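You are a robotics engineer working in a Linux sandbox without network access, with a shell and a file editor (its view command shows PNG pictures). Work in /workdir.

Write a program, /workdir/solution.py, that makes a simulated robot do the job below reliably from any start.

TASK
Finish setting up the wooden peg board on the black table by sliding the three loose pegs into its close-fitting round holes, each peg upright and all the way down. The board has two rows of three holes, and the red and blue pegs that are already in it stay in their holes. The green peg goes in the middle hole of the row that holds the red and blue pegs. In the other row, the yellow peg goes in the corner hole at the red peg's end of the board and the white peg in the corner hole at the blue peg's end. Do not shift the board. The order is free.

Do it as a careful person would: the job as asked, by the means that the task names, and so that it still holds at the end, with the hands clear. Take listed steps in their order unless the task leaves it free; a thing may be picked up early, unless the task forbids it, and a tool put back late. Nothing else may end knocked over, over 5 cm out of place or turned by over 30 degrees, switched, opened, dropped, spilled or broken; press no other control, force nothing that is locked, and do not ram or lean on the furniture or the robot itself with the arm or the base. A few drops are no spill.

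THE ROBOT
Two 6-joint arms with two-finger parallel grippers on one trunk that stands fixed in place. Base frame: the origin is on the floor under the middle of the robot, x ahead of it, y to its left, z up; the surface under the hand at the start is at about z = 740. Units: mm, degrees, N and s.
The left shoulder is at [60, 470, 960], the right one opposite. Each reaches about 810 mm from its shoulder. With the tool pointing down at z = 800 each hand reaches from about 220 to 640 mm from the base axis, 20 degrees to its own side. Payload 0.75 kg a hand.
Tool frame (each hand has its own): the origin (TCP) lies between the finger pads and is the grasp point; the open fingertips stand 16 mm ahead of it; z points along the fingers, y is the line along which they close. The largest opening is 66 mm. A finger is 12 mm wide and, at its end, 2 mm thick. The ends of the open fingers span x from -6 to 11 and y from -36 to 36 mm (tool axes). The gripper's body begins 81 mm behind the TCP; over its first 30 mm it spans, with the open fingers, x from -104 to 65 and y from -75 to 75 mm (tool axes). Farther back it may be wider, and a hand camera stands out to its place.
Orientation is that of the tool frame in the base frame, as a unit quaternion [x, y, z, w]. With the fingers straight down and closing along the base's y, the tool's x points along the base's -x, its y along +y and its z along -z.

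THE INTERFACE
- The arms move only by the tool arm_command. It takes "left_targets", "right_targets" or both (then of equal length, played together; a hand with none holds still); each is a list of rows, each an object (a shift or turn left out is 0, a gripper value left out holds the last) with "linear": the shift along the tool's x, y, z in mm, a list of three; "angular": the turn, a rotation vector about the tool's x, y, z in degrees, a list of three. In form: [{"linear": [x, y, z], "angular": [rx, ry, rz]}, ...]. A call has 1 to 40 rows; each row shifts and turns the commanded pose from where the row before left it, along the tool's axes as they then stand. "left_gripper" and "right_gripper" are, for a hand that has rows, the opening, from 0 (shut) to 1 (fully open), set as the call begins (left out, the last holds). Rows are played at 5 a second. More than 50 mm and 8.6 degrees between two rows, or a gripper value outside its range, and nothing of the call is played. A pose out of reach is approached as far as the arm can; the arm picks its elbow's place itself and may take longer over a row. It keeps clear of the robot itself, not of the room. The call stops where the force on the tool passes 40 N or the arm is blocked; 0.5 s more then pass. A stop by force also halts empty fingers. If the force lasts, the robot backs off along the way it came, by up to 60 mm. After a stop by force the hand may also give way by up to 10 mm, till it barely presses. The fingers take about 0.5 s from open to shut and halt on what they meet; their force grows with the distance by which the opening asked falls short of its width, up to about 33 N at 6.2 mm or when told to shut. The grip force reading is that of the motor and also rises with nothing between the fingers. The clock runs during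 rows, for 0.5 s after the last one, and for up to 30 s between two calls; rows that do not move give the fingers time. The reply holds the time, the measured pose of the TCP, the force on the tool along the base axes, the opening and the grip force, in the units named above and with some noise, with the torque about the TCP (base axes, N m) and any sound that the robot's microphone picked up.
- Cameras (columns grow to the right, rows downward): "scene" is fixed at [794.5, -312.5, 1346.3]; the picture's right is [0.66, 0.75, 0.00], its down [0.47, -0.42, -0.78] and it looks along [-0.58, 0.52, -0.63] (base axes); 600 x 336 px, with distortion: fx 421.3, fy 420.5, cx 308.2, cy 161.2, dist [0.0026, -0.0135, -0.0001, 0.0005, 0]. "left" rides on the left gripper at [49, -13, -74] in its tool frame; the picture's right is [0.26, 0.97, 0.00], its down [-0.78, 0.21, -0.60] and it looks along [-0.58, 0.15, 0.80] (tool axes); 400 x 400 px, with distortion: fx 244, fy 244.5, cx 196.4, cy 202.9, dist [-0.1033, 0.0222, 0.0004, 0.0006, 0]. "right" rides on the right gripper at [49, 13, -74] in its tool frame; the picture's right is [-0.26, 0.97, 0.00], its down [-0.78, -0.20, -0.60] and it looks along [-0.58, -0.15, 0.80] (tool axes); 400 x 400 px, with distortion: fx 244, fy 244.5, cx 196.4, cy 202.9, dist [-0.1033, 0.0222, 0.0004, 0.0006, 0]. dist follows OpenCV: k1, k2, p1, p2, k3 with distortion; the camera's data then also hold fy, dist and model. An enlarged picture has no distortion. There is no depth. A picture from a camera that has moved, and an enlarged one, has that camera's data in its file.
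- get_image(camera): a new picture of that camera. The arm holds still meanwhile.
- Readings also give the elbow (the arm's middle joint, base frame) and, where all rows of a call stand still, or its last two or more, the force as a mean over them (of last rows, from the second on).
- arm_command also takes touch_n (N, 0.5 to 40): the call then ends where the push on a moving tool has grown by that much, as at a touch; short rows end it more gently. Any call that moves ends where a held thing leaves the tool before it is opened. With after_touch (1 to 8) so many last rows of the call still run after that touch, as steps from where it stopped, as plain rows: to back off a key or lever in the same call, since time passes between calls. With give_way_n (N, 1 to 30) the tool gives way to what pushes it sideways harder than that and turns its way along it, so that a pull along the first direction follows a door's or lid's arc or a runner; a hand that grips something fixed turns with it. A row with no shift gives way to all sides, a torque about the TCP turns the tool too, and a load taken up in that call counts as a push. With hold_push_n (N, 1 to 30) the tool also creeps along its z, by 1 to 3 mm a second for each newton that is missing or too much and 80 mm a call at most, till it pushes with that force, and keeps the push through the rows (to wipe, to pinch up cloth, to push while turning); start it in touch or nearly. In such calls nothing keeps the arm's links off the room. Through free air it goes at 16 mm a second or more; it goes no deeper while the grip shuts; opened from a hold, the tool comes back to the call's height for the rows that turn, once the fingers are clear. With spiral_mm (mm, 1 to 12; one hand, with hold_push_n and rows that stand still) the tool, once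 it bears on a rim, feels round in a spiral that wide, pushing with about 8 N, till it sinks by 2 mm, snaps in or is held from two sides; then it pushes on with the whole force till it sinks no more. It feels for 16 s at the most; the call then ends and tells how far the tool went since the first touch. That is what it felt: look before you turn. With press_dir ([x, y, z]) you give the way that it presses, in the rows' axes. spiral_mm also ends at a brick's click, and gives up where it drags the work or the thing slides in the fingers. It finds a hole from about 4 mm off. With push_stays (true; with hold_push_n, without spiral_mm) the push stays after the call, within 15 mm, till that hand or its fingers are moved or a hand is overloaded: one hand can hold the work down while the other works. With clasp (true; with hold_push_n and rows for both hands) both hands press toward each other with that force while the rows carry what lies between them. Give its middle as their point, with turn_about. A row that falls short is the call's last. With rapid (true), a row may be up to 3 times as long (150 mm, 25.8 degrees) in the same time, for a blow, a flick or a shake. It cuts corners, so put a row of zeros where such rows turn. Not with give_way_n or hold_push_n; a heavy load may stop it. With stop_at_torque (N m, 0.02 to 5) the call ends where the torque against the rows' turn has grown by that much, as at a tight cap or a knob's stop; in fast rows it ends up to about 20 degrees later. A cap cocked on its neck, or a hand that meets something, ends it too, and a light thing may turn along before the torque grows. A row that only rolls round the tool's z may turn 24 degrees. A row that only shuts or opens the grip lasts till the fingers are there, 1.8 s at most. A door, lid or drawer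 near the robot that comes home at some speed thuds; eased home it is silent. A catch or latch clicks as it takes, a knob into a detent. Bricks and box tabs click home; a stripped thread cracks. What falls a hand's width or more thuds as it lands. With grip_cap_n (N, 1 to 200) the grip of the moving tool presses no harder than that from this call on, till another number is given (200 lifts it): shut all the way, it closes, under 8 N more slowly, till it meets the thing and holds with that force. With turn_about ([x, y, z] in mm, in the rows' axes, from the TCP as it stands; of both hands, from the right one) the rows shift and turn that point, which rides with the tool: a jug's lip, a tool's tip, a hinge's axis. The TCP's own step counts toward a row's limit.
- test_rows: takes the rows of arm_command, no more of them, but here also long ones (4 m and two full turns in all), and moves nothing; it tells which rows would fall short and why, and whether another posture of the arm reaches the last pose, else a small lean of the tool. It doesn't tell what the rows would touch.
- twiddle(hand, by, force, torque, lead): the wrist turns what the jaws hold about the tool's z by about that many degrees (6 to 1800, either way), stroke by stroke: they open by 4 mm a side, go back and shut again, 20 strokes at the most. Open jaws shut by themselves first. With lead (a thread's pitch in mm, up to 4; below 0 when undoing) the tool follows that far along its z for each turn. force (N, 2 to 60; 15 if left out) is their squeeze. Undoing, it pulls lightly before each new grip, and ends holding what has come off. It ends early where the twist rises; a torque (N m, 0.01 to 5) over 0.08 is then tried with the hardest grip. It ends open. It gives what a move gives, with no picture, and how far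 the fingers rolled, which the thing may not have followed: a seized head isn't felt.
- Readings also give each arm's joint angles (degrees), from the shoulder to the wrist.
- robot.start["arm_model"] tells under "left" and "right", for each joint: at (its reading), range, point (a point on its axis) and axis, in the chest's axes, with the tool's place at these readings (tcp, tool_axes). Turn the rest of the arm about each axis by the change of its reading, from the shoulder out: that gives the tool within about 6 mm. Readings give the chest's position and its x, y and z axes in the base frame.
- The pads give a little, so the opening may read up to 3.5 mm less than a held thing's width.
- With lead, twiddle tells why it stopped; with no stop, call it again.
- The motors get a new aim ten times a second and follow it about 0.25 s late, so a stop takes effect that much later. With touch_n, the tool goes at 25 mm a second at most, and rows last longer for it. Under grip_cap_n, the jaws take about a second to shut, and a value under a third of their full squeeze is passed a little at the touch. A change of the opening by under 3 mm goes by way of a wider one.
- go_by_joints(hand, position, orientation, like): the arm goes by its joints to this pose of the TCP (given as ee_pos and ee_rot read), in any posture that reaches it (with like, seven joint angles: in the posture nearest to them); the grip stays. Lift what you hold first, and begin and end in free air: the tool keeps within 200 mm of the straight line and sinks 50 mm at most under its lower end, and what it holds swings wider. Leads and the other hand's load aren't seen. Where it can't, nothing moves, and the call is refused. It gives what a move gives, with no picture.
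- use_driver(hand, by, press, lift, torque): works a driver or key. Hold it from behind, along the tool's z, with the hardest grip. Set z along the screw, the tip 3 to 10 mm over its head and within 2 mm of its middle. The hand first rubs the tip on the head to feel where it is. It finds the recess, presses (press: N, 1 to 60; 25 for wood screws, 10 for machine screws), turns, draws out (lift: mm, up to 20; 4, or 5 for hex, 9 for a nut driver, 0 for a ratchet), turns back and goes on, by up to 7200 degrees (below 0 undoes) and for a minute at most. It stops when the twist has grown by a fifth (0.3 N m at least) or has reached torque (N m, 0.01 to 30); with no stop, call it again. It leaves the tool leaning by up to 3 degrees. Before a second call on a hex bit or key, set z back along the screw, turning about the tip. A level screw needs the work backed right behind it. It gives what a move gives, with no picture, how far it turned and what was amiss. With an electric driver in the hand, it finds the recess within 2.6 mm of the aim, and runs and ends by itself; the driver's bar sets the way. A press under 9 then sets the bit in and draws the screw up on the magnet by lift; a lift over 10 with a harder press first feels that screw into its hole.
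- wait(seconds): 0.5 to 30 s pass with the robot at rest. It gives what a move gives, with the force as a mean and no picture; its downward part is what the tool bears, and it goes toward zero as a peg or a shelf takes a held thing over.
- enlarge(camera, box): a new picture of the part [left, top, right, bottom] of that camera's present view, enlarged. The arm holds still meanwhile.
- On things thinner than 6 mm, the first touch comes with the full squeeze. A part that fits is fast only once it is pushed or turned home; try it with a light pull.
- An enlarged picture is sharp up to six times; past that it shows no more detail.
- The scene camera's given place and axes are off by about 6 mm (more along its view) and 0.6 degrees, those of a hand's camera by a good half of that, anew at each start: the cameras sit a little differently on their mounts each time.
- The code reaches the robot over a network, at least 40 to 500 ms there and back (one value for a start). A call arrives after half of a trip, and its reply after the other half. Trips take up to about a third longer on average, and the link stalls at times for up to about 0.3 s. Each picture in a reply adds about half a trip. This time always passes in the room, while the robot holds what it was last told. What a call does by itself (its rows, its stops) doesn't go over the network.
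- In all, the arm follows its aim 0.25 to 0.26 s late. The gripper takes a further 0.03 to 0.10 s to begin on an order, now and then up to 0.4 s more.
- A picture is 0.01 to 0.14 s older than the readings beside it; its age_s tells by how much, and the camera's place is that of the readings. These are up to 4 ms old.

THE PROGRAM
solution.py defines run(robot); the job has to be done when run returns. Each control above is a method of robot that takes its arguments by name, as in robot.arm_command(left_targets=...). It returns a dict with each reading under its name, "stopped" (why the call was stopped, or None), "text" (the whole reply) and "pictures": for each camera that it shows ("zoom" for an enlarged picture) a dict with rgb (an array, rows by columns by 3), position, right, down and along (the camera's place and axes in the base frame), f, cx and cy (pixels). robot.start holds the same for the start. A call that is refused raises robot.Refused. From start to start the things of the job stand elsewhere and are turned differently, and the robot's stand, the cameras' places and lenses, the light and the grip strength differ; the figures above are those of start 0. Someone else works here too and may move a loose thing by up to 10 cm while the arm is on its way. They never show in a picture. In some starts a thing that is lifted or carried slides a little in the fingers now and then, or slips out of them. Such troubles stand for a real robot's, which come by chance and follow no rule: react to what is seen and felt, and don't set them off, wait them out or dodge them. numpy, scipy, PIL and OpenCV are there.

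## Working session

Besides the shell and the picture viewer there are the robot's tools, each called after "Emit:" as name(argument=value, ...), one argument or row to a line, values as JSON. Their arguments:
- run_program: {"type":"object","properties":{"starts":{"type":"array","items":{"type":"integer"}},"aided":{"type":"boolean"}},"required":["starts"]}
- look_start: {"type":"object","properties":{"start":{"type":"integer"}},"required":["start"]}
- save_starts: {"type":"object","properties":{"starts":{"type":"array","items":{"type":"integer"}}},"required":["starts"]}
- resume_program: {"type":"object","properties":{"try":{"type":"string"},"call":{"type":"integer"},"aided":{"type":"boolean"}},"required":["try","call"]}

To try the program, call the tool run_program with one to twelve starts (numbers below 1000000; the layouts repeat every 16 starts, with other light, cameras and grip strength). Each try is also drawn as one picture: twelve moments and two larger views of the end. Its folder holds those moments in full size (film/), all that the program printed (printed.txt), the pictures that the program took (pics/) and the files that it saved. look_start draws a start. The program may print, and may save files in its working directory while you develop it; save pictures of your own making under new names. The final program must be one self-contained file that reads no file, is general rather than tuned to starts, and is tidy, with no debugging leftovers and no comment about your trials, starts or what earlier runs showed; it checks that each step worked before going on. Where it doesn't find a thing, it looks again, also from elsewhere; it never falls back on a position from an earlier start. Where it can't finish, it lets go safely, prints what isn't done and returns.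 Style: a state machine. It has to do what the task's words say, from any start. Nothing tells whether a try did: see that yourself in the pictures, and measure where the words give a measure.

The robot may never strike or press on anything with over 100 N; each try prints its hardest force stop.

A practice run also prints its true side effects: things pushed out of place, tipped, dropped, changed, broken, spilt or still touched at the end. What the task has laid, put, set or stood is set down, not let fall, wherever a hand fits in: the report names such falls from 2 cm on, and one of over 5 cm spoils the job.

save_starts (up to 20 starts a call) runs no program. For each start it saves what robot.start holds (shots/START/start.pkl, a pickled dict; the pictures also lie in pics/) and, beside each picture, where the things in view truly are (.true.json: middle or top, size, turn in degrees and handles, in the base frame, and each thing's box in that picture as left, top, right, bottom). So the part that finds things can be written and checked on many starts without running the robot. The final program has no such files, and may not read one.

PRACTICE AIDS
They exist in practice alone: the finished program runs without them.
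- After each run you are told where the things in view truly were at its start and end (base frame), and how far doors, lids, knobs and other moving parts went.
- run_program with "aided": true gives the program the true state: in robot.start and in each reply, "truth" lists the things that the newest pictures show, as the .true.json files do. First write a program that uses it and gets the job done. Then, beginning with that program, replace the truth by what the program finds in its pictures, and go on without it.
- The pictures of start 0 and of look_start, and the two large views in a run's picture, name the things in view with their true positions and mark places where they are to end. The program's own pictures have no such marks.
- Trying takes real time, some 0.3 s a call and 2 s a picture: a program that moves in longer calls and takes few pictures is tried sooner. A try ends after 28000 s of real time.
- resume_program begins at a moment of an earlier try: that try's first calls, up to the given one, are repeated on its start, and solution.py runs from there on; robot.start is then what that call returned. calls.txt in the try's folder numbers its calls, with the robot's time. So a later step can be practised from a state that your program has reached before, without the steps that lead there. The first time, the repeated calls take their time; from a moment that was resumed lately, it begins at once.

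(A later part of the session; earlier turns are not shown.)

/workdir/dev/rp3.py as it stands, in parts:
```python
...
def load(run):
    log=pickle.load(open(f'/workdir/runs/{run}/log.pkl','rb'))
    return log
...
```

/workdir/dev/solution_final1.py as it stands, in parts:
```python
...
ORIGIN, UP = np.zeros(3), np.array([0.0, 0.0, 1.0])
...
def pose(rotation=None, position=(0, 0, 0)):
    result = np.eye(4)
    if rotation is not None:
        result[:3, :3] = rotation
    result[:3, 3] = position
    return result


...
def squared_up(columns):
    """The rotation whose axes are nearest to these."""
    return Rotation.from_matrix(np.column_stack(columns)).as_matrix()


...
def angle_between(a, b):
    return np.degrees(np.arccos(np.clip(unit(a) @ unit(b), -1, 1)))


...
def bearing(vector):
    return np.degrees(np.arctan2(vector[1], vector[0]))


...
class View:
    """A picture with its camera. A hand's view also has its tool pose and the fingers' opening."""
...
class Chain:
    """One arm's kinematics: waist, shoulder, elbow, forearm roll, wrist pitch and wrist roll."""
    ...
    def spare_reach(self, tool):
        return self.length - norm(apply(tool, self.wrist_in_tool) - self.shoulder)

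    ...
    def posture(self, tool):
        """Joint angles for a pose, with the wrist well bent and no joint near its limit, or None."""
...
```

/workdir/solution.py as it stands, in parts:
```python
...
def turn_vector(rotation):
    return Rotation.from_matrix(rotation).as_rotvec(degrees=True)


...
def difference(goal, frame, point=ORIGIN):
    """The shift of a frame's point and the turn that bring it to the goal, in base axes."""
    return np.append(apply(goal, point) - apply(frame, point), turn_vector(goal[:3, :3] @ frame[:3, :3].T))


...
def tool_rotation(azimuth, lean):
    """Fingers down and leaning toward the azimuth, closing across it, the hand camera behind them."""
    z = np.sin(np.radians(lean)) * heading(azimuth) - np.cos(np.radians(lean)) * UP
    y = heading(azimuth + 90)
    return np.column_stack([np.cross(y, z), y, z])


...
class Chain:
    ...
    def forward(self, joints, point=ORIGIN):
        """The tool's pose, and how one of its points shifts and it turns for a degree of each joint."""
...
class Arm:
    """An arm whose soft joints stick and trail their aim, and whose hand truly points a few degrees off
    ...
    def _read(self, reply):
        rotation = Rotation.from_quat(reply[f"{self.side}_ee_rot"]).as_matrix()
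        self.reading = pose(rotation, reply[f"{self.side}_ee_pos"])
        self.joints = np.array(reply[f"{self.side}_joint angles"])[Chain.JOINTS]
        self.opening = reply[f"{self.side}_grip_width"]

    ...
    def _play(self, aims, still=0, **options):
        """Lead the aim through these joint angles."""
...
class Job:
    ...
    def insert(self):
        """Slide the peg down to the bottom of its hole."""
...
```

```bash
cd /workdir; grep -v "fit_\|find_board" runs/030_start300000/trace.txt | cut -c1-190 | head -120
```

```text
[0] survey None left tcp [ 321.3  150.1 1026.7] w 66.0 
[6]       ~ travel want [-227.8  197.2  -26.7] err [-0.5 -0.8  4.1] [ 1.   0.8 -0.1] b 0.3 -0.1 -0.0 -0.4 -0.0 0.4 tr 1.08 F2
[10]       ~ travel want [-165.8  184.8  -37.8] err [ 0.2 -0.4  0.6] [ 0.7  0.5 -0. ] b -0.2 -0.3 -0.1 0.4 0.1 -0.3 tr 1.30 F3
[14]       ~ travel want [ -25.6 -193.5  -24.1] err [-0.6  1.7 -2.3] [-0.3 -0.3 -0. ] b 0.4 -0.2 -0.1 -0.4 -0.0 0.4 tr 1.05 F6
[18]       ~ travel want [ 162.9 -178.6    2.3] err [ 0.2 -0.1 -2.5] [-0.7  0.5 -0.2] b 0.2 -0.4 0.0 -0.1 -0.2 0.2 tr 0.95 F4
[18] choose None left tcp [290.1  19.8 977.5] w 66.0 
[18]     loose {'green': ([512.0, -62.0, 770.0], 'up'), 'white': ([409.0, -81.0, 770.0], 'up'), 'yellow': ([440.0, 186.0, 770.0], 'up')} []
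[18] inspect green right tcp [ 329.9 -451.5 1000.6] w 65.8 grip [19.3 -0.  45.2] 25.0
[24]       ~ travel want [-366.1  231.8   22.5] err [ 1.1 -0.   2.5] [0.6 0.6 0.5] b 0.3 -0.1 -0.0 -0.5 -0.1 0.5 tr 0.96 F2
[31]       ~ travel want [ 99.4 450.4 -59.8] err [ -0.4  -3.4 -17.2] [ 2.  -0.7 -0. ] b -0.2 -0.8 -0.2 0.7 -0.0 -0.3 tr 1.10 F9
[31] choose green right tcp [398.    1.2 926.8] w 65.8 grip [19.3 -0.  45.2] 25.0
[31]     loose {'green': ([512.0, -62.0, 770.0], 'up'), 'white': ([409.0, -81.0, 770.0], 'up'), 'yellow': ([439.0, 187.0, 770.0], 'up')} []
[31] approach green right tcp [398.    1.2 926.8] w 65.8 grip [19.3 -0.  45.2] 25.0
[37]       ~ travel want [ -34.2 -116.3  -33.7] err [-1.3 -4.1 -7.3] [ 0.8 -0.1  0.6] b -0.1 -1.1 -0.2 1.1 0.1 -0.6 tr 1.24 F13
[40]       ~ travel want [ 26.5  -5.6 -47.8] err [-2.8 -2.5 -5.5] [ 1.  -0.4 -0.1] b -0.0 -1.3 -0.2 1.2 -0.2 -0.6 tr 1.14 F9
[42]       ~ travel want [ 25.    2.  -40.4] err [-1.  -1.4 -2.1] [-0.1 -0.3  0.6] b -0.0 -1.4 -0.4 1.2 -0.0 -0.6 tr 1.12 F3
[42] grasp green right tcp [517.  -71.8 790.2] w 41.8 grip [19.3 -0.  45.2] 25.0
[46]       ~ trim want [1.7 1.5 0. ] err [ 1.2 -0.8  1.7]  b -0.0 -1.4 -0.4 1.2 0.1 -0.6 tr 1.12 F3
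[49]       ~ trim want [-1.2  0.8  0. ] err [ 0.1 -0.4 -0.6]  b -0.0 -1.4 -0.4 1.2 0.1 -0.6 tr 1.12 F4
[50] lift green right tcp [517.3 -69.8 791.3] w 17.5 grip [19.5 -0.4 44.7] 25.3
[53]       ~ slide want [ 0.   0.  41.4] err [-0.8  1.  -2.9]  b -0.0 -1.5 -0.4 1.2 0.1 -0.6 tr 1.20 F11
[53] decide green right tcp [515.9 -69.6 829.8] w 17.5 grip [19.4 -0.5 44.4] 24.2
[53] carry green right tcp [515.9 -69.6 829.8] w 17.5 grip [19.4 -0.5 44.4] 24.2
[57]       ~ travel want [33.5 83.5  2.5] err [-1.  -0.7 -2.6] [ 0.  -0.1 -0.3] b 0.0 -1.6 -0.3 1.1 -0.0 -0.4 tr 1.15 F12
[60]       ~ travel want [ 9.7 11.6  4.7] err [-0.6 -0.2  2. ] [ 0.1  0.  -0.3] b 0.1 -1.4 -0.5 1.0 0.0 -0.3 tr 1.23 F14
[63]       ~ travel want [-6.5 41.4 -1.9] err [-1.  -0.7 -5.4] [ 0.2 -0.1 -0.1] b 0.1 -1.6 -0.6 1.0 0.1 -0.1 tr 1.31 F16
[63] align green right tcp [448.   49.2 827.1] w 17.5 grip [19.4 -0.2 44.8] 25.8
[66]       ~ travel want [ 1.2  0.2 -4.8] err [ 0.8 -1.5  2.8] [0.4 0.1 0.1] b 0.1 -1.6 -0.4 1.2 -0.0 -0.3 tr 1.31 F18
[68]       ~ trim want [-0.1  1.4  0. ] err [-1.7  0.1 -2.3]  b 0.1 -1.6 -0.4 1.2 0.0 -0.3 tr 1.31 F5
[71]       ~ trim want [ 1. -0.  0.] err [ 1.2 -0.3  1. ]  b 0.1 -1.6 -0.4 1.2 0.2 -0.3 tr 1.31 F12
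[74]       ~ trim want [-0.9  0.3  0. ] err [-0.8  0.1 -1.3]  b 0.1 -1.6 -0.4 1.2 0.3 -0.3 tr 1.31 F16
[74] enter green right tcp [448.   49.5 822.7] w 18.3 grip [19.5 -0.2 45. ] 26.2
[74]     foot-mouth [0.9 1.2 7.8] tilt [0.2 0.8]
[77]       ~ slide want [ -4.3   0.3 -14.8] err [-0.3 -0.7  0.6]  b 0.1 -1.6 -0.4 1.2 0.3 -0.3 tr 1.33 F2
[77] insert green right tcp [446.3  46.5 808.5] w 18.3 grip [15.4 -1.2 47.5] 21.6
[77]     foot-mouth [ 0.5  1.9 -7.1] tilt [-1.  -2.4]
[80]       ~ slide want [  2.9   0.3 -12.9] err [-0.3 -0.3  1.2]  b 0.1 -1.6 -0.4 1.2 0.1 -0.3 tr 1.32 F20
[80] release green right tcp [447.9  48.3 796.5] w 18.3 grip [16.7 -0.8 46.8] 24.2
[80]     foot-mouth [  1.3   2.7 -19.1] tilt [ 0.3 -0.3]
[85]       ~ travel want [ 0.   0.  83.3] err [-0.6  0.9 -3.7] [ 0.   0.  -0.1] b 0.1 -1.6 -0.6 1.2 0.4 -0.3 tr 1.34 F14
[85] inspect green right tcp [447.7  49.4 876.3] w 31.5 grip [16.7 -0.8 46.8] 24.2
[90]       ~ travel want [-73.9  17.8  63.9] err [-1.   3.4  0.2] [ 0.1  0.1 -0.3] b -0.1 -1.5 -0.7 1.2 0.4 -0.3 tr 1.30 F18
[90] choose green right tcp [385.3   1.6 943.1] w 66.2 grip [16.7 -0.8 46.8] 24.2
[90]     loose {'white': ([409.0, -81.0, 770.0], 'up'), 'yellow': ([439.0, 187.0, 770.0], 'up')} ['green']
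[90] approach white right tcp [385.3   1.6 943.1] w 66.2 grip [12.6 -0.  47.6] 15.0
[97]       ~ travel want [-83.7 -64.4 -43.1] err [ 0.2 -0.5  4.6] [-0.3  0.4  0.5] b -0.1 -1.2 -0.8 1.2 0.4 -0.5 tr 1.18 F3
[101]       ~ travel want [ 13.1  -7.6 -61.8] err [-0.8 -1.5 -1.7] [ 0.3 -0.   0.1] b -0.1 -1.3 -0.8 1.2 0.3 -0.7 tr 1.15 F3
[104]       ~ travel want [ 15.    0.9 -48.8] err [ 1.1 -2.   1.7] [0.2 0.3 0.1] b -0.1 -1.3 -0.7 1.2 0.2 -0.9 tr 1.16 F4
[104] grasp white right tcp [417.3 -90.4 794.3] w 41.8 grip [12.6 -0.  47.6] 15.0
[108]       ~ trim want [-0.1  2.   0. ] err [ 0.  -0.9  0.5]  b -0.1 -1.3 -0.7 1.2 0.1 -0.9 tr 1.16 F2
[110]       ~ travel want [-0.   0.9 -3.4] err [-0.6 -2.2  0.2] [ 0.2 -0.1  0.1] b 0.0 -1.3 -0.7 1.2 -0.0 -0.9 tr 1.17 F5
[113]       ~ trim want [0.6 2.2 0. ] err [ 0.2 -1.1  0.6]  b 0.0 -1.3 -0.7 1.2 -0.1 -0.9 tr 1.17 F8
[114] lift white right tcp [416.9 -89.5 792.4] w 17.5 grip [13.  -0.3 48.4] 14.9
[118]       ~ slide want [ 0.   0.  41.7] err [-0.1  0.4 -2. ]  b 0.0 -1.4 -0.7 1.2 0.0 -0.9 tr 1.21 F9
[118] decide white right tcp [416.  -89.7 830.5] w 17.5 grip [12.5  0.5 48.4] 14.8
[118] carry white right tcp [416.  -89.7 830.5] w 17.5 grip [12.5  0.5 48.4] 14.8
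[122]       ~ travel want [57.2 69.5  3.4] err [ 1.1 -0.4 -1.2] [-0.1  0.1 -0.3] b 0.1 -1.5 -0.6 1.2 0.1 -0.7 tr 1.17 F14
[122] align white right tcp [405.1   1.5 833.3] w 17.5 grip [12.2  0.4 49. ] 15.4
[124]       ~ travel want [-1.6  5.7 -9.3] err [ 0.5 -0.6 -0.5] [ 0.   0.2 -0.1] b 0.1 -1.5 -0.6 1.2 0.2 -0.6 tr 1.15 F4
[127]       ~ trim want [-0.6  0.6  0. ] err [ 0.2 -0.3  0.1]  b 0.1 -1.5 -0.6 1.2 0.2 -0.6 tr 1.15 F1
[131]       ~ trim want [-0.7  0.1  0. ] err [0.1 0.2 0.3]  b 0.1 -1.5 -0.6 1.2 0.1 -0.6 tr 1.15 F5
[131] enter white right tcp [399.2   3.3 824.2] w 18.4 grip [12.3  0.2 49.6] 16.2
[131]     foot-mouth [1.1 1.7 7.1] tilt [0.2 1.4]
[134]       ~ slide want [ -4.6   0.  -14.1] err [0.5 0.2 0.9]  b 0.1 -1.5 -0.6 1.2 0.1 -0.6 tr 1.17 F10
[134] insert white right tcp [397.5   0.9 812. ] w 18.4 grip [ 8.3 -0.6 50.8] 11.2
[134]     foot-mouth [ 1.4  1.8 -5.3] tilt [-1.6 -1.3]
[136]       ~ slide want [  1.9  -0.5 -14.7] err [-0.3 -0.5  0.4]  b 0.1 -1.5 -0.6 1.2 0.0 -0.6 tr 1.17 F9
[136] release white right tcp [399.    1.6 798.3] w 18.4 grip [ 9.4 -0.3 50.5] 12.8
[136]     foot-mouth [  1.9   1.8 -18.9] tilt [-0.1 -0.2]
[142]       ~ travel want [ 0.   0.  81.5] err [ 0.1  1.1 -3.1] [ 0.2 -0.  -0.3] b 0.1 -1.6 -0.5 1.2 0.0 -0.6 tr 1.23 F5
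[142] inspect white right tcp [398.3   2.5 876.9] w 31.2 grip [ 9.4 -0.3 50.5] 12.8
[146]       ~ travel want [-8.6  4.1 64. ] err [0.2 2.3 1.3] [-0.2  0.  -0.4] b -0.0 -1.6 -0.5 1.1 0.0 -0.6 tr 1.20 F7
[146] choose white right tcp [388.   -0.6 941.2] w 66.0 grip [ 9.4 -0.3 50.5] 12.8
[146]     loose {'yellow': ([439.0, 186.0, 770.0], 'up')} ['green', 'white']
[146] inspect yellow left tcp [ 330.5  450.3 1002.5] w 66.0 grip [ 9.1 -0.  48.4] 10.0
[153]       ~ travel want [-402.5 -210.6   58.8] err [ 3.1  1.5 10.6] [-0.7  2.4 -0.3] b -0.2 -1.1 -0.4 0.9 0.1 -0.5 tr 1.00 F5
[159]       ~ travel want [  99.8 -370.7  -52.9] err [ 0.4 -1.9 -2.5] [-0.4 -0.  -0.2] b 0.2 -0.4 0.3 -0.3 -0.2 0.3 tr 0.83 F12
[159] choose yellow left tcp [402.9  71.3 949.3] w 66.0 grip [ 9.1 -0.  48.4] 10.0
[159]     loose {'yellow': ([439.0, 187.0, 770.0], 'up')} ['green', 'white']
[159] approach yellow left tcp [402.9  71.3 949.3] w 66.0 grip [ 9.1 -0.  48.4] 10.0
[166]       ~ travel want [-82.4  99.8 -47.2] err [ 1.4 -1.6 -0.3] [0.1 0.1 0.3] b 0.1 -0.5 0.3 -0.3 -0.2 0.3 tr 0.86 F15
[168]       ~ travel want [ 17.5  -2.1 -59.1] err [-2.5 -0.7 -0.7] [-0.3 -0.3 -0.2] b 0.0 -0.4 0.1 -0.3 -0.2 0.1 tr 0.90 F2
[171]       ~ travel want [ 12.    0.1 -50. ] err [-1.2 -0.4  0.1] [-0.1 -0.1  0.4] b 0.0 -0.4 0.0 -0.4 -0.2 0.1 tr 0.91 F2
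[171] grasp yellow left tcp [442.7 179.3 792.5] w 42.0 grip [ 9.1 -0.  48.4] 10.0
[175]       ~ trim want [2.1 0.4 0. ] err [ 0.4 -0.2  0.8]  b 0.0 -0.4 0.0 -0.4 -0.2 0.1 tr 0.91 F1
[176] lift yellow left tcp [445.  177.8 793.4] w 17.3 grip [10.3 -0.1 50.5] 10.5
[179]       ~ slide want [ 0.   0.  42.1] err [-0.2  0.4 -2.5]  b 0.0 -0.5 0.0 -0.3 -0.2 0.1 tr 0.96 F6
[179] decide yellow left tcp [444.4 178.6 832. ] w 17.3 grip [10.2 -0.5 49.7] 10.1
[179] carry yellow left tcp [444.4 178.6 832. ] w 17.3 grip [10.2 -0.5 49.7] 10.1
[183]       ~ travel want [ 14.2 -88.9   2.7] err [-0.3  0.8  1.3] [-0.2  0.2  0.1] b 0.0 -0.5 0.0 -0.2 -0.3 0.1 tr 0.97 F2
[183] align yellow left tcp [402.5  98.9 835.9] w 17.3 grip [10.  -0.5 50.1] 10.2
[186]       ~ travel want [  3.5  -3.5 -11.3] err [-0.1  0.   0.5] [ 0.  -0.1 -0.3] b -0.0 -0.4 0.0 -0.2 -0.3 -0.0 tr 0.99 F9
[186] enter yellow left tcp [402.4  94.  824.7] w 18.4 grip [ 9.9 -0.5 50.4] 10.4
[186]     foot-mouth [ 1.5 -1.8  7.4] tilt [ 0.2 -0.2]
[189]       ~ slide want [ -5.3   0.1 -14.4] err [ 1.9 -0.1  2. ]  b -0.0 -0.4 0.0 -0.2 -0.3 -0.0 tr 1.02 F6
[190]       ~ slide want [-0.8  0.  -2. ] err [-0.3 -0.1 -0. ]  b -0.0 -0.4 0.0 -0.2 -0.3 -0.0 tr 1.02 F6
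[190] insert yellow left tcp [400.   96.3 811.5] w 18.4 grip [ 7.3 -0.2 51.2] 7.3
[190]     foot-mouth [ 0.1 -0.6 -6.2] tilt [-0.8  0.6]
[193]       ~ slide want [  2.2   0.5 -13.8] err [0.4 0.1 0.9]  b -0.0 -0.3 0.0 -0.2 -0.3 -0.0 tr 1.04 F5
[193] release yellow left tcp [401.9  94.9 799.8] w 18.4 grip [ 9.4 -0.3 50.7] 10.3
[193]     foot-mouth [ -0.3  -0.2 -17.8] tilt [ 1.2 -1.7]
[200]       ~ travel want [ 0.  0. 80.] err [ 0.  -0.6 -2.9] [-0.4 -0.2  0.1] b -0.0 -0.5 0.0 -0.1 -0.3 -0.0 tr 1.10 F3
[200] inspect yellow left tcp [401.8  93.7 877.1] w 31.1 grip [ 9.4 -0.3 50.7] 10.3
[204]       ~ travel want [ 18.5 -12.7  71.9] err [-0.7  1.4  1.8] [-0.2  0.2 -0.1] b -0.0 -0.4 0.1 -0.1 -0.4 -0.0 tr 1.15 F20
[204] choose yellow left tcp [405.6  72.8 949.1] w 66.1 grip [ 9.4 -0.3 50.7] 10.3
[204]     loose {} ['green', 'white', 'yellow']
[204] finish yellow left tcp [405.6  72.8 949.1] w 66.1 grip [ 9.4 -0.3 50.7] 10.3
[209]       ~ travel want [-335.2  191.3   50.9] err [ 0.5 -0.7  3.2] [1.1 1.  0.2] b 0.2 0.0 0.0 -0.5 -0.2 0.3 tr 0.98 F3
```

```bash
cd /workdir; ls runs/029_start300000/pics | head -40; cat runs/029_start300000/pics/$(ls runs/029_start300000/pics | grep json | sed -n 10p)
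```

```text
000_left.json
000_left.png
000_right.json
000_right.png
000_scene.json
000_scene.png
004_scene.json
004_scene.png
006_left.json
006_left.png
009_left.json
009_left.png
015_right.json
015_right.png
016_scene.json
016_scene.png
020_right.json
020_right.png
022_right.json
022_right.png
025_right.json
025_right.png
030_right.json
030_right.png
032_right.json
032_right.png
035_right.json
035_right.png
047_right.json
047_right.png
060_right.json
060_right.png
071_right.json
071_right.png
080_right.json
080_right.png
083_right.json
083_right.png
085_right.json
085_right.png
{"position": [434.3, -126.8, 877.4], "right": [-0.4477, 0.8862, 0.1193], "down": [0.4785, 0.1247, 0.8692], "along": [0.7554, 0.4463, -0.4799], "f": 244.0, "cx": 196.4, "cy": 202.9, "fy": 244.5, "dist": [-0.1033, 0.0222, 0.0004, 0.0006, 0], "model": "radial", "age_s": 0.049}
```

```bash
cd /workdir; cat > dev/q30.py <<'EOF'
import json,glob,os,sys,pickle
import numpy as np
np.set_printoptions(suppress=True,precision=1,linewidth=200)
ns={}
exec(open('dev/solution_final1.py').read(),ns); globals().update(ns)
log=pickle.load(open('runs/030_start300000/log.pkl','rb'))
start=log[0][1]
ch=Chain(start,'right')
v=View(start['pictures']['right'])
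rd=pose(Rotation.from_quat(start['right_ee_rot']).as_matrix(),start['right_ee_pos'])
mount=inv(rd)@v.camera
print('len',ch.length)
for f in sorted(glob.glob('runs/029_start300000/pics/*_right.json')):
    d=json.load(open(f))
    cam=pose(squared_up([d['right'],d['down'],d['along']]),d['position'])
    t=cam@inv(mount)
    q=ch.posture(t)
    print(os.path.basename(f)[:4],t[:3,3],'lean %.1f az %.0f'%(angle_between(t[:3,2],-UP),bearing(t[:3,1])-90),'spare %.1f'%ch.spare_reach(t),q)
EOF
python3 dev/q30.py
```

```text
len 605.9210749754634
000_ [ 342.2 -699.1 1037.8] lean 2.0 az -0 spare 142.9 [-39.    2.3  91.6  -0.1  88.2 -39.1]
015_ [398.3   1.8 923.7] lean 13.0 az 55 spare 47.4 [54.6 39.7 56.8 -0.6 70.5 -0.2]
020_ [475.4 -97.9 882.9] lean 25.3 az 40 spare 122.2 [42.2 29.8 85.3 -1.4 39.7  3.4]
022_ [499.6 -87.2 830.9] lean 25.4 az 40 spare 105.8 [41.  38.9 80.   0.3 35.8  0.5]
025_ [516.6 -72.8 786.6] lean 25.6 az 40 spare 87.1 [41.  47.3 73.4  0.4 33.7  0.9]
030_ [517.6 -71.  826.9] lean 26.8 az 40 spare 86.7 [41.  43.1 73.3  0.5 36.9  1.2]
032_ [497.2  14.9 819.9] lean 24.8 az 56 spare 33.5 [ 46.5  55.7  49.5   6.4  50.7 -12. ]
035_ [449.1  51.3 829.3] lean 25.5 az 67 spare 34.0 [ 50.5  54.7  49.8  11.4  52.2 -20.7]
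047_ [449.5  50.2 822.9] lean 24.9 az 67 spare 33.5 [ 50.5  55.4  49.5  11.   52.2 -20.6]
060_ [447.9  49.6 815.8] lean 25.4 az 67 spare 37.7 [ 50.8  55.   51.9  10.7  49.6 -20.7]
071_ [448.6  49.1 822.2] lean 26.5 az 67 spare 41.5 [ 50.8  53.5  53.9  10.3  47.7 -21.2]
080_ [448.   49.3 821.6] lean 26.7 az 67 spare 42.1 [ 50.8  53.4  54.2  10.7  47.4 -21.3]
083_ [446.   45.6 800.7] lean 24.9 az 67 spare 41.5 [ 50.8  55.4  53.9  10.7  47.5 -21.4]
085_ [447.1  47.6 793.2] lean 25.5 az 66 spare 41.6 [ 50.8  56.3  53.9  10.7  46.  -21.1]
091_ [386.8   2.5 937.2] lean 16.0 az 55 spare 59.4 [55.  35.4 62.4  1.1 66.3 -0.7]
095_ [ 391.4 -109.3  902.6] lean 16.8 az 50 spare 153.3 [46.8 20.4 94.5  2.  48.4 -4.5]
098_ [ 405.7 -103.2  836.7] lean 15.5 az 50 spare 149.6 [46.  29.4 93.5  2.5 41.8 -5.6]
100_ [416.7 -91.7 787.8] lean 15.8 az 50 spare 139.6 [46.2 37.1 90.6  2.  36.7 -4.7]
114_ [416.9 -93.  832.3] lean 16.2 az 50 spare 138.2 [46.3 31.9 90.2  1.  41.8 -5. ]
116_ [406.3  -3.3 828.8] lean 15.1 az 56 spare 73.0 [53.3 44.  68.   0.4 52.9 -3.5]
118_ [398.8   1.  827. ] lean 14.9 az 56 spare 73.8 [54.2 44.  68.3  0.1 52.7 -2.4]
129_ [400.6   1.3 819.5] lean 15.3 az 57 spare 74.3 [54.  44.8 68.6  0.5 51.5 -3.1]
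134_ [399.4   1.8 820.9] lean 15.8 az 57 spare 76.3 [53.8 44.3 69.3  1.7 50.7 -4.2]
145_ [401.1   1.4 821.8] lean 15.8 az 57 spare 75.4 [53.7 44.4 69.   1.5 51.  -4. ]
156_ [400.5   0.2 821.4] lean 15.1 az 57 spare 74.3 [53.7 44.6 68.6  1.6 51.9 -4.2]
166_ [401.    1.7 821.7] lean 15.2 az 57 spare 73.1 [53.6 44.8 68.1  2.1 52.1 -4.2]
168_ [399.9  -1.3 822.6] lean 14.3 az 57 spare 73.2 [53.6 44.6 68.1  1.8 53.1 -4.2]
178_ [402.5   4.5 819.6] lean 16.7 az 57 spare 75.5 [53.7 44.7 69.   2.1 49.7 -4.2]
188_ [398.9   0.1 819.3] lean 15.0 az 57 spare 75.2 [53.6 44.6 68.9  2.2 51.6 -4.4]
198_ [401.6   3.2 818.9] lean 16.7 az 57 spare 76.9 [53.6 44.5 69.6  2.2 49.4 -4.4]
208_ [401.7   4.2 820.1] lean 17.0 az 57 spare 76.9 [53.6 44.4 69.6  2.6 49.3 -4.3]
218_ [400.1   0.6 820. ] lean 15.5 az 57 spare 75.7 [53.6 44.5 69.1  2.1 51.1 -4.3]
220_ [399.5  -1.4 821.7] lean 15.1 az 57 spare 76.3 [53.6 44.1 69.3  1.8 51.5 -4.2]
230_ [400.1   1.1 823.7] lean 15.5 az 57 spare 75.0 [53.6 44.2 68.8  2.  51.6 -4.2]
240_ [401.    2.  824.7] lean 15.5 az 57 spare 73.8 [53.6 44.4 68.3  2.1 51.9 -4. ]
250_ [400.8   1.5 824.1] lean 15.2 az 57 spare 73.0 [53.5 44.5 68.1  2.2 52.4 -4.2]
260_ [399.9   0.2 823.1] lean 14.5 az 57 spare 72.3 [53.4 44.7 67.8  2.6 53.2 -4.3]
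269_ [405.7   7.6 820.3] lean 16.9 az 57 spare 71.7 [53.5 45.4 67.5  2.4 50.3 -4.5]
272_ [403.    2.7 818.7] lean 15.2 az 57 spare 71.6 [53.5 45.4 67.5  2.1 52.  -4.4]
281_ [404.    7.1 817.8] lean 16.6 az 57 spare 72.2 [53.6 45.5 67.7  2.2 50.3 -4.4]
291_ [403.6   7.  817.9] lean 16.7 az 57 spare 72.7 [53.6 45.4 67.9  2.4 50.1 -4.5]
300_ [404.2   7.4 818.2] lean 16.7 az 57 spare 72.2 [53.6 45.5 67.7  2.4 50.2 -4.6]
310_ [403.3   7.3 817.8] lean 16.9 az 58 spare 73.3 [53.6 45.3 68.2  2.6 49.8 -5.2]
319_ [403.7   7.  817.1] lean 16.8 az 58 spare 73.3 [53.6 45.4 68.2  2.3 49.7 -5.4]
321_ [400.2   2.  815.8] lean 15.0 az 58 spare 73.4 [53.7 45.4 68.2  2.  51.6 -5.4]
331_ [403.5   6.4 818.2] lean 16.5 az 58 spare 72.7 [53.6 45.4 67.9  2.5 50.3 -5.5]
340_ [402.9   6.7 817.5] lean 16.9 az 58 spare 74.0 [53.6 45.2 68.4  2.7 49.7 -5.8]
350_ [403.8   6.2 819.3] lean 16.2 az 58 spare 71.6 [53.6 45.5 67.5  2.3 51.  -5.5]
359_ [403.2   7.3 817.3] lean 16.4 az 58 spare 71.7 [53.6 45.7 67.5  2.6 50.6 -5.4]
369_ [402.3   6.7 816.5] lean 16.2 az 58 spare 72.0 [53.6 45.7 67.6  2.8 50.8 -6. ]
371_ [400.8   3.6 816.7] lean 15.1 az 58 spare 71.6 [53.6 45.6 67.5  2.6 52.  -5.9]
380_ [403.1   6.5 817.3] lean 15.8 az 58 spare 70.4 [53.6 45.9 67.   2.4 51.5 -6. ]
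390_ [404.2   7.4 818.5] lean 15.9 az 59 spare 69.5 [53.6 46.  66.6  2.4 51.6 -6.2]
399_ [403.9   7.2 815.7] lean 15.8 az 58 spare 69.6 [53.6 46.2 66.7  2.5 51.5 -6.2]
409_ [402.6   6.2 816.2] lean 15.8 az 58 spare 71.2 [53.6 45.8 67.3  2.5 51.2 -6. ]
418_ [403.6   7.3 819.5] lean 15.8 az 58 spare 69.1 [53.6 45.9 66.5  2.5 52.  -5.9]
420_ [401.8   2.9 817.7] lean 14.5 az 58 spare 69.6 [53.6 45.9 66.7  2.  53.1 -5.8]
422_ [420.  -83.5 829.3] lean 15.8 az 49 spare 128.0 [46.5 33.9 87.1  2.1 43.3 -4.1]
432_ [421.8 -85.3 801.2] lean 14.9 az 50 spare 127.6 [46.3 37.2 87.   1.9 41.  -5. ]
438_ [397.9   4.3 921. ] lean 14.3 az 55 spare 50.9 [54.2 39.2 58.5  1.2 68.  -1. ]
442_ [ 401.2 -107.9  894.8] lean 16.8 az 50 spare 148.2 [46.1 22.3 93.1  2.2 47.9 -5.3]
444_ [ 405.8 -107.9  818.9] lean 13.5 az 50 spare 148.3 [45.7 31.6 93.1  2.4 41.9 -6.1]
446_ [422.4 -89.8 777.4] lean 15.3 az 50 spare 132.9 [45.6 39.3 88.6  3.3 37.  -6.7]
457_ [423.2 -90.6 814.7] lean 15.9 az 51 spare 133.1 [45.8 34.8 88.6  1.7 40.7 -6.2]
459_ [414.4  -0.3 811.3] lean 14.4 az 39 spare 63.8 [54.1 47.8 64.3 -4.3 54.1 17.2]
461_ [413.5  10.7 820.7] lean 15.9 az 37 spare 60.0 [54.8 47.8 62.6 -4.3 54.2 19.6]
463_ [405.9  31.  810.2] lean 15.6 az 37 spare 47.3 [56.7 51.9 56.8 -5.  56.4 21.6]
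473_ [406.   33.8 808.4] lean 17.3 az 38 spare 50.9 [57.  51.4 58.5 -5.7 53.6 22.2]
482_ [403.6  33.1 807.2] lean 16.3 az 37 spare 48.9 [57.3 51.8 57.6 -6.1 55.2 22.7]
492_ [403.9  33.6 805.6] lean 16.2 az 38 spare 47.1 [57.6 52.4 56.7 -7.1 56.  23.1]
501_ [403.2  33.9 804.6] lean 15.7 az 37 spare 46.0 [57.5 52.8 56.2 -6.3 56.5 23. ]
510_ [402.4  33.7 803.1] lean 14.5 az 38 spare 42.5 [57.5 53.7 54.3 -6.  58.6 22.2]
512_ [399.6  28.8 804.1] lean 12.7 az 37 spare 41.1 [57.5 53.8 53.7 -6.  61.2 22.7]
514_ [400.   30.8 813.9] lean 21.3 az 45 spare 69.5 [57.5 47.1 66.6 -7.2 45.9 16. ]
516_ [403.4  28.2 805.2] lean 13.5 az 45 spare 44.9 [56.4 52.8 55.6 -3.5 58.6 12.5]
526_ [402.7  33.  802.8] lean 14.8 az 45 spare 46.2 [56.7 52.8 56.2 -3.6 56.5 13. ]
535_ [403.1  34.5 803.3] lean 15.0 az 45 spare 45.4 [56.6 53.  55.8 -3.1 56.5 13. ]
544_ [403.9  33.6 802.4] lean 15.1 az 45 spare 46.1 [56.5 52.9 56.2 -3.1 56.1 13.1]
554_ [403.3  33.3 801.9] lean 15.1 az 45 spare 46.9 [56.5 52.8 56.6 -3.1 55.8 12.9]
563_ [403.2  34.5 802.9] lean 16.4 az 45 spare 50.3 [56.8 52.  58.2 -3.8 53.8 13.4]
565_ [399.6  28.5 801. ] lean 14.3 az 45 spare 49.8 [56.8 52.1 58.  -3.7 56.1 13.4]
574_ [401.2  32.9 801.2] lean 17.8 az 45 spare 56.1 [57.4 50.9 60.9 -6.1 51.2 15.4]
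584_ [402.3  34.  804. ] lean 18.1 az 45 spare 55.9 [57.4 50.7 60.8 -6.  51.1 15.3]
593_ [402.2  33.6 801.2] lean 17.9 az 45 spare 56.0 [57.2 51.  60.8 -5.6 50.9 15. ]
602_ [402.9  33.2 800.9] lean 18.2 az 45 spare 57.0 [57.1 50.8 61.3 -5.5 50.3 15.1]
611_ [402.8  33.7 802. ] lean 19.9 az 45 spare 62.4 [57.1 49.7 63.7 -5.4 47.3 15. ]
614_ [399.5  28.5 799.9] lean 18.1 az 45 spare 62.5 [57.1 49.7 63.7 -5.3 49.1 15. ]
616_ [402.1  30.8 799.9] lean 13.0 az 35 spare 38.9 [57.6 54.9 52.5 -6.6 61.2 24.8]
625_ [403.3  32.2 799. ] lean 19.2 az 35 spare 58.0 [58.  50.9 61.7 -9.5 50.  28. ]
634_ [404.3  33.1 800. ] lean 19.2 az 35 spare 57.0 [57.9 51.  61.3 -9.  50.2 27.7]
643_ [404.4  33.7 798.4] lean 19.4 az 35 spare 56.6 [58.1 51.3 61.1 -9.6 50.1 28.4]
653_ [405.1  34.  798. ] lean 18.8 az 35 spare 54.5 [57.9 51.7 60.2 -8.9 51.  27.6]
662_ [405.5  35.4 803.1] lean 18.9 az 35 spare 53.3 [57.9 51.5 59.6 -8.8 51.6 27.6]
664_ [402.6  29.3 797.6] lean 17.2 az 34 spare 53.9 [57.9 51.7 59.9 -8.9 53.  27.9]
666_ [413.9   0.8 806.9] lean 17.7 az 36 spare 72.9 [55.2 46.7 68.  -8.1 49.  23.7]
668_ [494.3 -41.8 799.7] lean 18.8 az 38 spare 59.2 [45.2 50.5 62.3 -2.4 48.6  8. ]
670_ [525.3 -58.6 797.9] lean 16.9 az 40 spare 42.2 [41.6 54.6 54.2 -0.5 54.4  1.7]
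679_ [533.3 -54.5 803.8] lean 19.5 az 40 spare 41.7 [41.5 54.4 54.  -0.7 52.2  1.9]
687_ [399.8  35.3 924.8] lean 15.6 az 56 spare 28.7 [55.9 45.5 46.6  0.5 72.4 -0.5]
691_ [499.  -80.4 890.9] lean 21.6 az 40 spare 79.5 [41.5 36.6 70.6  0.3 51.2  1.7]
693_ [516.8 -69.6 823.7] lean 20.5 az 40 spare 66.1 [41.2 46.7 65.2  0.2 47.6  1.3]
695_ [529.7 -58.1 775.7] lean 20.6 az 40 spare 51.3 [41.2 55.  58.7  0.3 45.8  1.5]
706_ [524.7 -62.6 792.7] lean 18.1 az 40 spare 49.5 [41.2 53.4 57.8  0.1 50.7  1.1]
708_ [453.2 -15.8 811. ] lean 12.2 az 32 spare 43.7 [50.2 52.4 55.  -3.8 61.  19.7]
710_ [412.9  -8.7 802.2] lean 6.9 az 28 spare 43.9 [53.9 53.  55.1 -4.1 66.3 26.8]
712_ [411.4  33.3 799.2] lean 5.7 az 25 spare 6.4 None
721_ [425.1  54.2 841.3] lean 11.7 az 25 spare 0.7 None
722_ [425.1  54.2 841.3] lean 11.7 az 25 spare 0.7 None
724_ [425.6  54.9 836. ] lean 11.6 az 25 spare 0.3 None
726_ [425.7  54.8 833.9] lean 11.6 az 25 spare 0.5 None
728_ [425.6  54.8 833.6] lean 11.6 az 25 spare 0.5 None
730_ [425.4  54.8 833.4] lean 11.6 az 25 spare 0.5 None
732_ [425.4  55.4 831.5] lean 11.7 az 26 spare 0.7 None
734_ [425.5  55.4 831.3] lean 11.7 az 26 spare 0.6 None
737_ [425.5  55.3 831.1] lean 11.6 az 26 spare 0.7 None
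739_ [426.5  56.7 830.5] lean 12.0 az 26 spare 0.4 None
741_ [426.5  56.6 830.4] lean 12.0 az 26 spare 0.4 None
743_ [426.5  56.6 830.5] lean 12.0 az 26 spare 0.4 None
745_ [427.   57.7 830.4] lean 12.3 az 26 spare 0.5 None
747_ [427.1  57.8 830.4] lean 12.4 az 26 spare 0.5 None
748_ [427.1  57.8 830.5] lean 12.4 az 26 spare 0.6 None
750_ [428.2  58.9 830.9] lean 12.8 az 25 spare 0.5 None
752_ [428.4  59.2 831.1] lean 12.9 az 25 spare 0.4 None
754_ [428.9  60.5 830.8] lean 13.3 az 25 spare 0.5 None
756_ [429.1  60.7 830.9] lean 13.4 az 25 spare 0.6 None
758_ [429.6  61.6 831.8] lean 13.7 az 25 spare 0.6 None
760_ [429.7  61.9 832.4] lean 13.7 az 25 spare 0.5 None
762_ [430.9  62.9 833.2] lean 14.1 az 25 spare 0.3 None
764_ [431.4  63.1 834.1] lean 14.3 az 25 spare 0.5 None
766_ [432.2  63.1 835.1] lean 14.3 az 25 spare 0.4 None
768_ [433.2  64.3 836.4] lean 14.8 az 25 spare 0.3 None
769_ [433.2  64.3 836.7] lean 14.8 az 25 spare 0.3 None
770_ [433.3  64.3 837. ] lean 14.9 az 25 spare 0.3 None
771_ [433.4  64.3 837.2] lean 14.9 az 25 spare 0.3 None
773_ [434.3  65.7 841.1] lean 15.5 az 25 spare 0.5 None
774_ [434.2  65.3 839.8] lean 15.4 az 25 spare 0.5 None
776_ [434.6  65.3 840.9] lean 15.5 az 25 spare 0.5 None
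778_ [434.8  65.3 841.4] lean 15.5 az 25 spare 0.5 None
780_ [435.   65.2 841.9] lean 15.6 az 25 spare 0.5 None
782_ [435.4  65.5 843.5] lean 15.7 az 25 spare 0.4 None
784_ [436.3  65.6 845.2] lean 15.9 az 25 spare 0.3 None
786_ [436.8  65.4 845.9] lean 16.0 az 25 spare 0.4 None
788_ [441.5  63.4 850.1] lean 16.5 az 24 spare 0.5 None
789_ [441.6  63.4 850.5] lean 16.6 az 24 spare 0.6 None
790_ [441.9  63.7 852.1] lean 16.7 az 24 spare 0.4 None
791_ [442.3  63.9 853.2] lean 16.8 az 24 spare 0.4 None
794_ [442.6  64.  854.5] lean 17.0 az 24 spare 0.3 None
803_ [435.2  71.  855.6] lean 17.6 az 22 spare 0.5 None
```

```bash
cd /workdir; cat > dev/mont.py <<'EOF'
import sys,cv2,numpy as np,glob
run=sys.argv[1]; out=sys.argv[2]; ids=sys.argv[3:]
ims=[]
for i in ids:
    f=glob.glob(f'runs/{run}/pics/{int(i):03d}_*.png')[0]
    im=cv2.imread(f); im=cv2.resize(im,(400,400)); cv2.putText(im,i,(5,20),0,0.7,(0,255,255),2); ims.append(im)
while len(ims)%4: ims.append(np.zeros_like(ims[0]))
cv2.imwrite(out,np.vstack([np.hstack(ims[k:k+4]) for k in range(0,len(ims),4)]))
EOF
python3 dev/mont.py 029_start300000 pics/m1.png 118 129 145 208 260 269 281 409 432 438 446 473
```

```text
(no output)
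```

View /workdir/pics/m1.png

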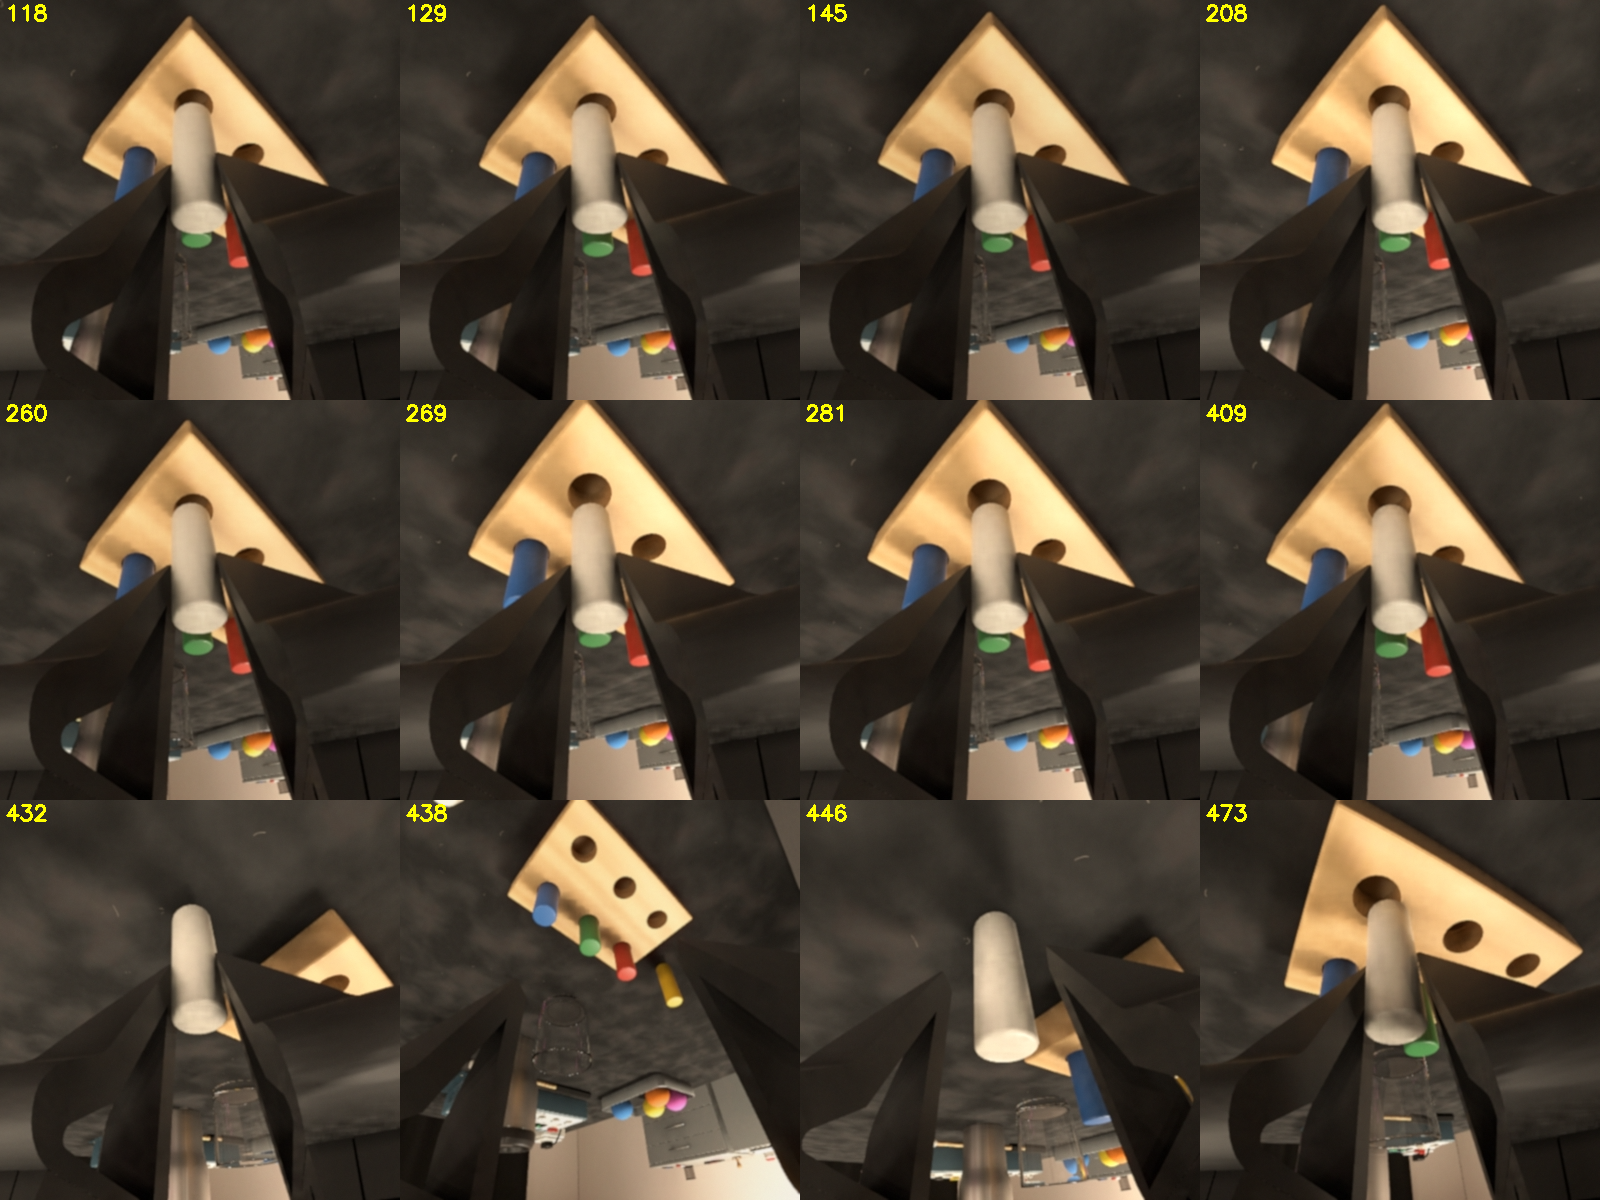

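```bash
cd /workdir; cat > dev/x_exp.py <<'EOF'

def run(robot):
    np.set_printoptions(suppress=True, linewidth=220, precision=2)
    arm = Arm(robot, "right")
    ch = arm.chain
    print("start", arm.reading[:3, 3], turn_vector(arm.reading[:3, :3] @ tool_rotation(0, 0).T), "model-reading", difference(ch.forward(arm.joints)[0], arm.reading))
    dither = np.outer([2.5, -2.5, 2.2, -2.0, 1.8, -1.6, 1.4, -1.2, 1.0, -0.8, 0.6, -0.45, 0.3, -0.15, 0], np.ones(6))
    def rest(tag):
        arm._play(np.repeat(arm.aim + dither, 2, axis=0), still=2)
        print(tag, "aim-joints", arm.aim - arm.joints, "pose", difference(ch.forward(arm.aim)[0], arm.reading), "model-reading", difference(ch.forward(arm.joints)[0], arm.reading))
    rest("start")
    goal = pose(tool_rotation(55, 15), [400, 0, 900])
    arm._play([ch.posture(goal)])
    rest("far")
    rest("far")
    for k in range(3):
        for _ in range(4):
            arm._play(np.vstack([arm.aim + arm.SHAKE] * 3))
        rest("after 12 shakes")
    q = ch.posture(goal)
    like = np.insert(q, 2, 0.0)
    rep = robot.go_by_joints(hand="right", position=goal[:3, 3].tolist(), orientation=Rotation.from_matrix(goal[:3, :3]).as_quat().tolist(), like=like.tolist())
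    print(rep["text"][:600])
    arm._read(rep); arm.aim = q
    print("gbj", arm.aim - arm.joints, difference(goal, arm.reading))
    rest("after gbj")
    rest("after gbj")
    arm._play([ch.posture(pose(tool_rotation(0, 0), [330, -450, 1000]))])
    rest("park")
EOF
cat src/*.py dev/x_exp.py > solution.py
```

```text
(no output)
```

Emit:
run_program(
  starts=[300000],
)

```text
start 300000: the program crashed; ended at 11 s after 3 calls; force stops 0; side effects: none; picture: runs/031_start300000/film.png
truly, at the start (base frame, mm): wooden peg middle [518.0, -67.0, 770.0], turned -159.0 degrees; back middle hole top [448.0, 50.0, 746.0], turned -90.0 degrees; wooden peg middle [444.0, 180.0, 770.0], turned -90.0 degrees; front left hole top [400.0, 98.0, 746.0], turned -90.0 degrees; wooden peg middle [416.0, -88.0, 770.0], turned 5.0 degrees; front right hole top [400.0, 2.0, 746.0], turned -90.0 degrees; wooden peg middle [448.0, 98.0, 776.0], turned -90.0 degrees; peg board middle [424.0, 50.0, 753.0], turned -90.0 degrees; wooden peg middle [448.0, 2.0, 776.0], turned -90.0 degrees; tumbler middle [595.0, 130.0, 786.0], turned -90.0 degrees; foam ball middle [614.0, -788.0, 770.0], turned -53.0 degrees; foam ball middle [620.0, -877.0, 783.0], turned -57.0 degrees; foam ball middle [658.0, -592.0, 773.0], turned -75.0 degrees; lid middle [730.0, 130.0, 900.0], turned -60.0 degrees; fourth target rod middle [697.0, -727.0, 772.0], turned to 0.0 degrees (shut 0.0, open 8.0)
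truly, at the end (base frame, mm): wooden peg middle [518.0, -67.0, 770.0], turned -159.0 degrees; back middle hole top [448.0, 50.0, 746.0], turned -90.0 degrees; wooden peg middle [444.0, 180.0, 770.0], turned -90.0 degrees; front left hole top [400.0, 98.0, 746.0], turned -90.0 degrees; wooden peg middle [416.0, -88.0, 770.0], turned 5.0 degrees; front right hole top [400.0, 2.0, 746.0], turned -90.0 degrees; wooden peg middle [448.0, 98.0, 776.0], turned -90.0 degrees; peg board middle [424.0, 50.0, 753.0], turned -90.0 degrees; wooden peg middle [448.0, 2.0, 776.0], turned -90.0 degrees; tumbler middle [595.0, 130.0, 786.0], turned -90.0 degrees; foam ball middle [614.0, -788.0, 770.0], turned -53.0 degrees; foam ball middle [620.0, -877.0, 783.0], turned -57.0 degrees; foam ball middle [658.0, -592.0, 773.0], turned -75.0 degrees; lid middle [730.0, 130.0, 900.0], turned -60.0 degrees; fourth target rod middle [697.0, -727.0, 772.0], turned to 0.0 degrees (shut 0.0, open 8.0)
truly, parts that move: fourth target rod turns from 0 (shut) to 8 (open) degrees: 0 at the start, 0 to 0 on the way, 0 at the end
start [ 342.2 -699.1 1037.8] [1.26 1.6  0.  ] model-reading [ 0.27  0.3   0.14  0.06 -0.01 -0.06]
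start aim-joints [ 0.08 -0.31 -0.08 -0.04  0.09  0.17] pose [-0.64  0.43  2.5  -0.09 -0.22 -0.16] model-reading [-0.55 -0.12  0.11  0.14 -0.01 -0.07]
Traceback (most recent call last):
  File "solution.py", line 759, in _play
    reply = self.robot.arm_command(**{f"{self.side}_targets": rows[first:first + 40]},
Refused: row 14 steps farther than a row can; nothing moved

The above exception was the direct cause of the following exception:

Traceback (most recent call last):
  File "solution.py", line 1438, in run
    arm._play([ch.posture(goal)])
    ~~~~~~~~~^^^^^^^^^^^^^^^^^^^^
  File "solution.py", line 762, in _play
    raise Interrupted(str(refusal)) from refusal
<run_path>.Interrupted: row 14 steps farther than a row can; nothing moved
```

```bash
cd /workdir; sed -i 's/arm._play(\[ch.posture(goal)\])/arm._play(np.linspace(arm.aim, ch.posture(goal), 36))/; s/arm._play(\[ch.posture(pose(tool_rotation(0, 0), \[330, -450, 1000\]))\])/arm._play(np.linspace(arm.aim, ch.posture(pose(tool_rotation(0, 0), [330, -450, 1000])), 30))/' dev/x_exp.py; cat src/*.py dev/x_exp.py > solution.py; tail -22 solution.py | head -8
```

```text
    def rest(tag):
        arm._play(np.repeat(arm.aim + dither, 2, axis=0), still=2)
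        print(tag, "aim-joints", arm.aim - arm.joints, "pose", difference(ch.forward(arm.aim)[0], arm.reading), "model-reading", difference(ch.forward(arm.joints)[0], arm.reading))
    rest("start")
    goal = pose(tool_rotation(55, 15), [400, 0, 900])
    arm._play(np.linspace(arm.aim, ch.posture(goal), 36))
    rest("far")
    rest("far")
```

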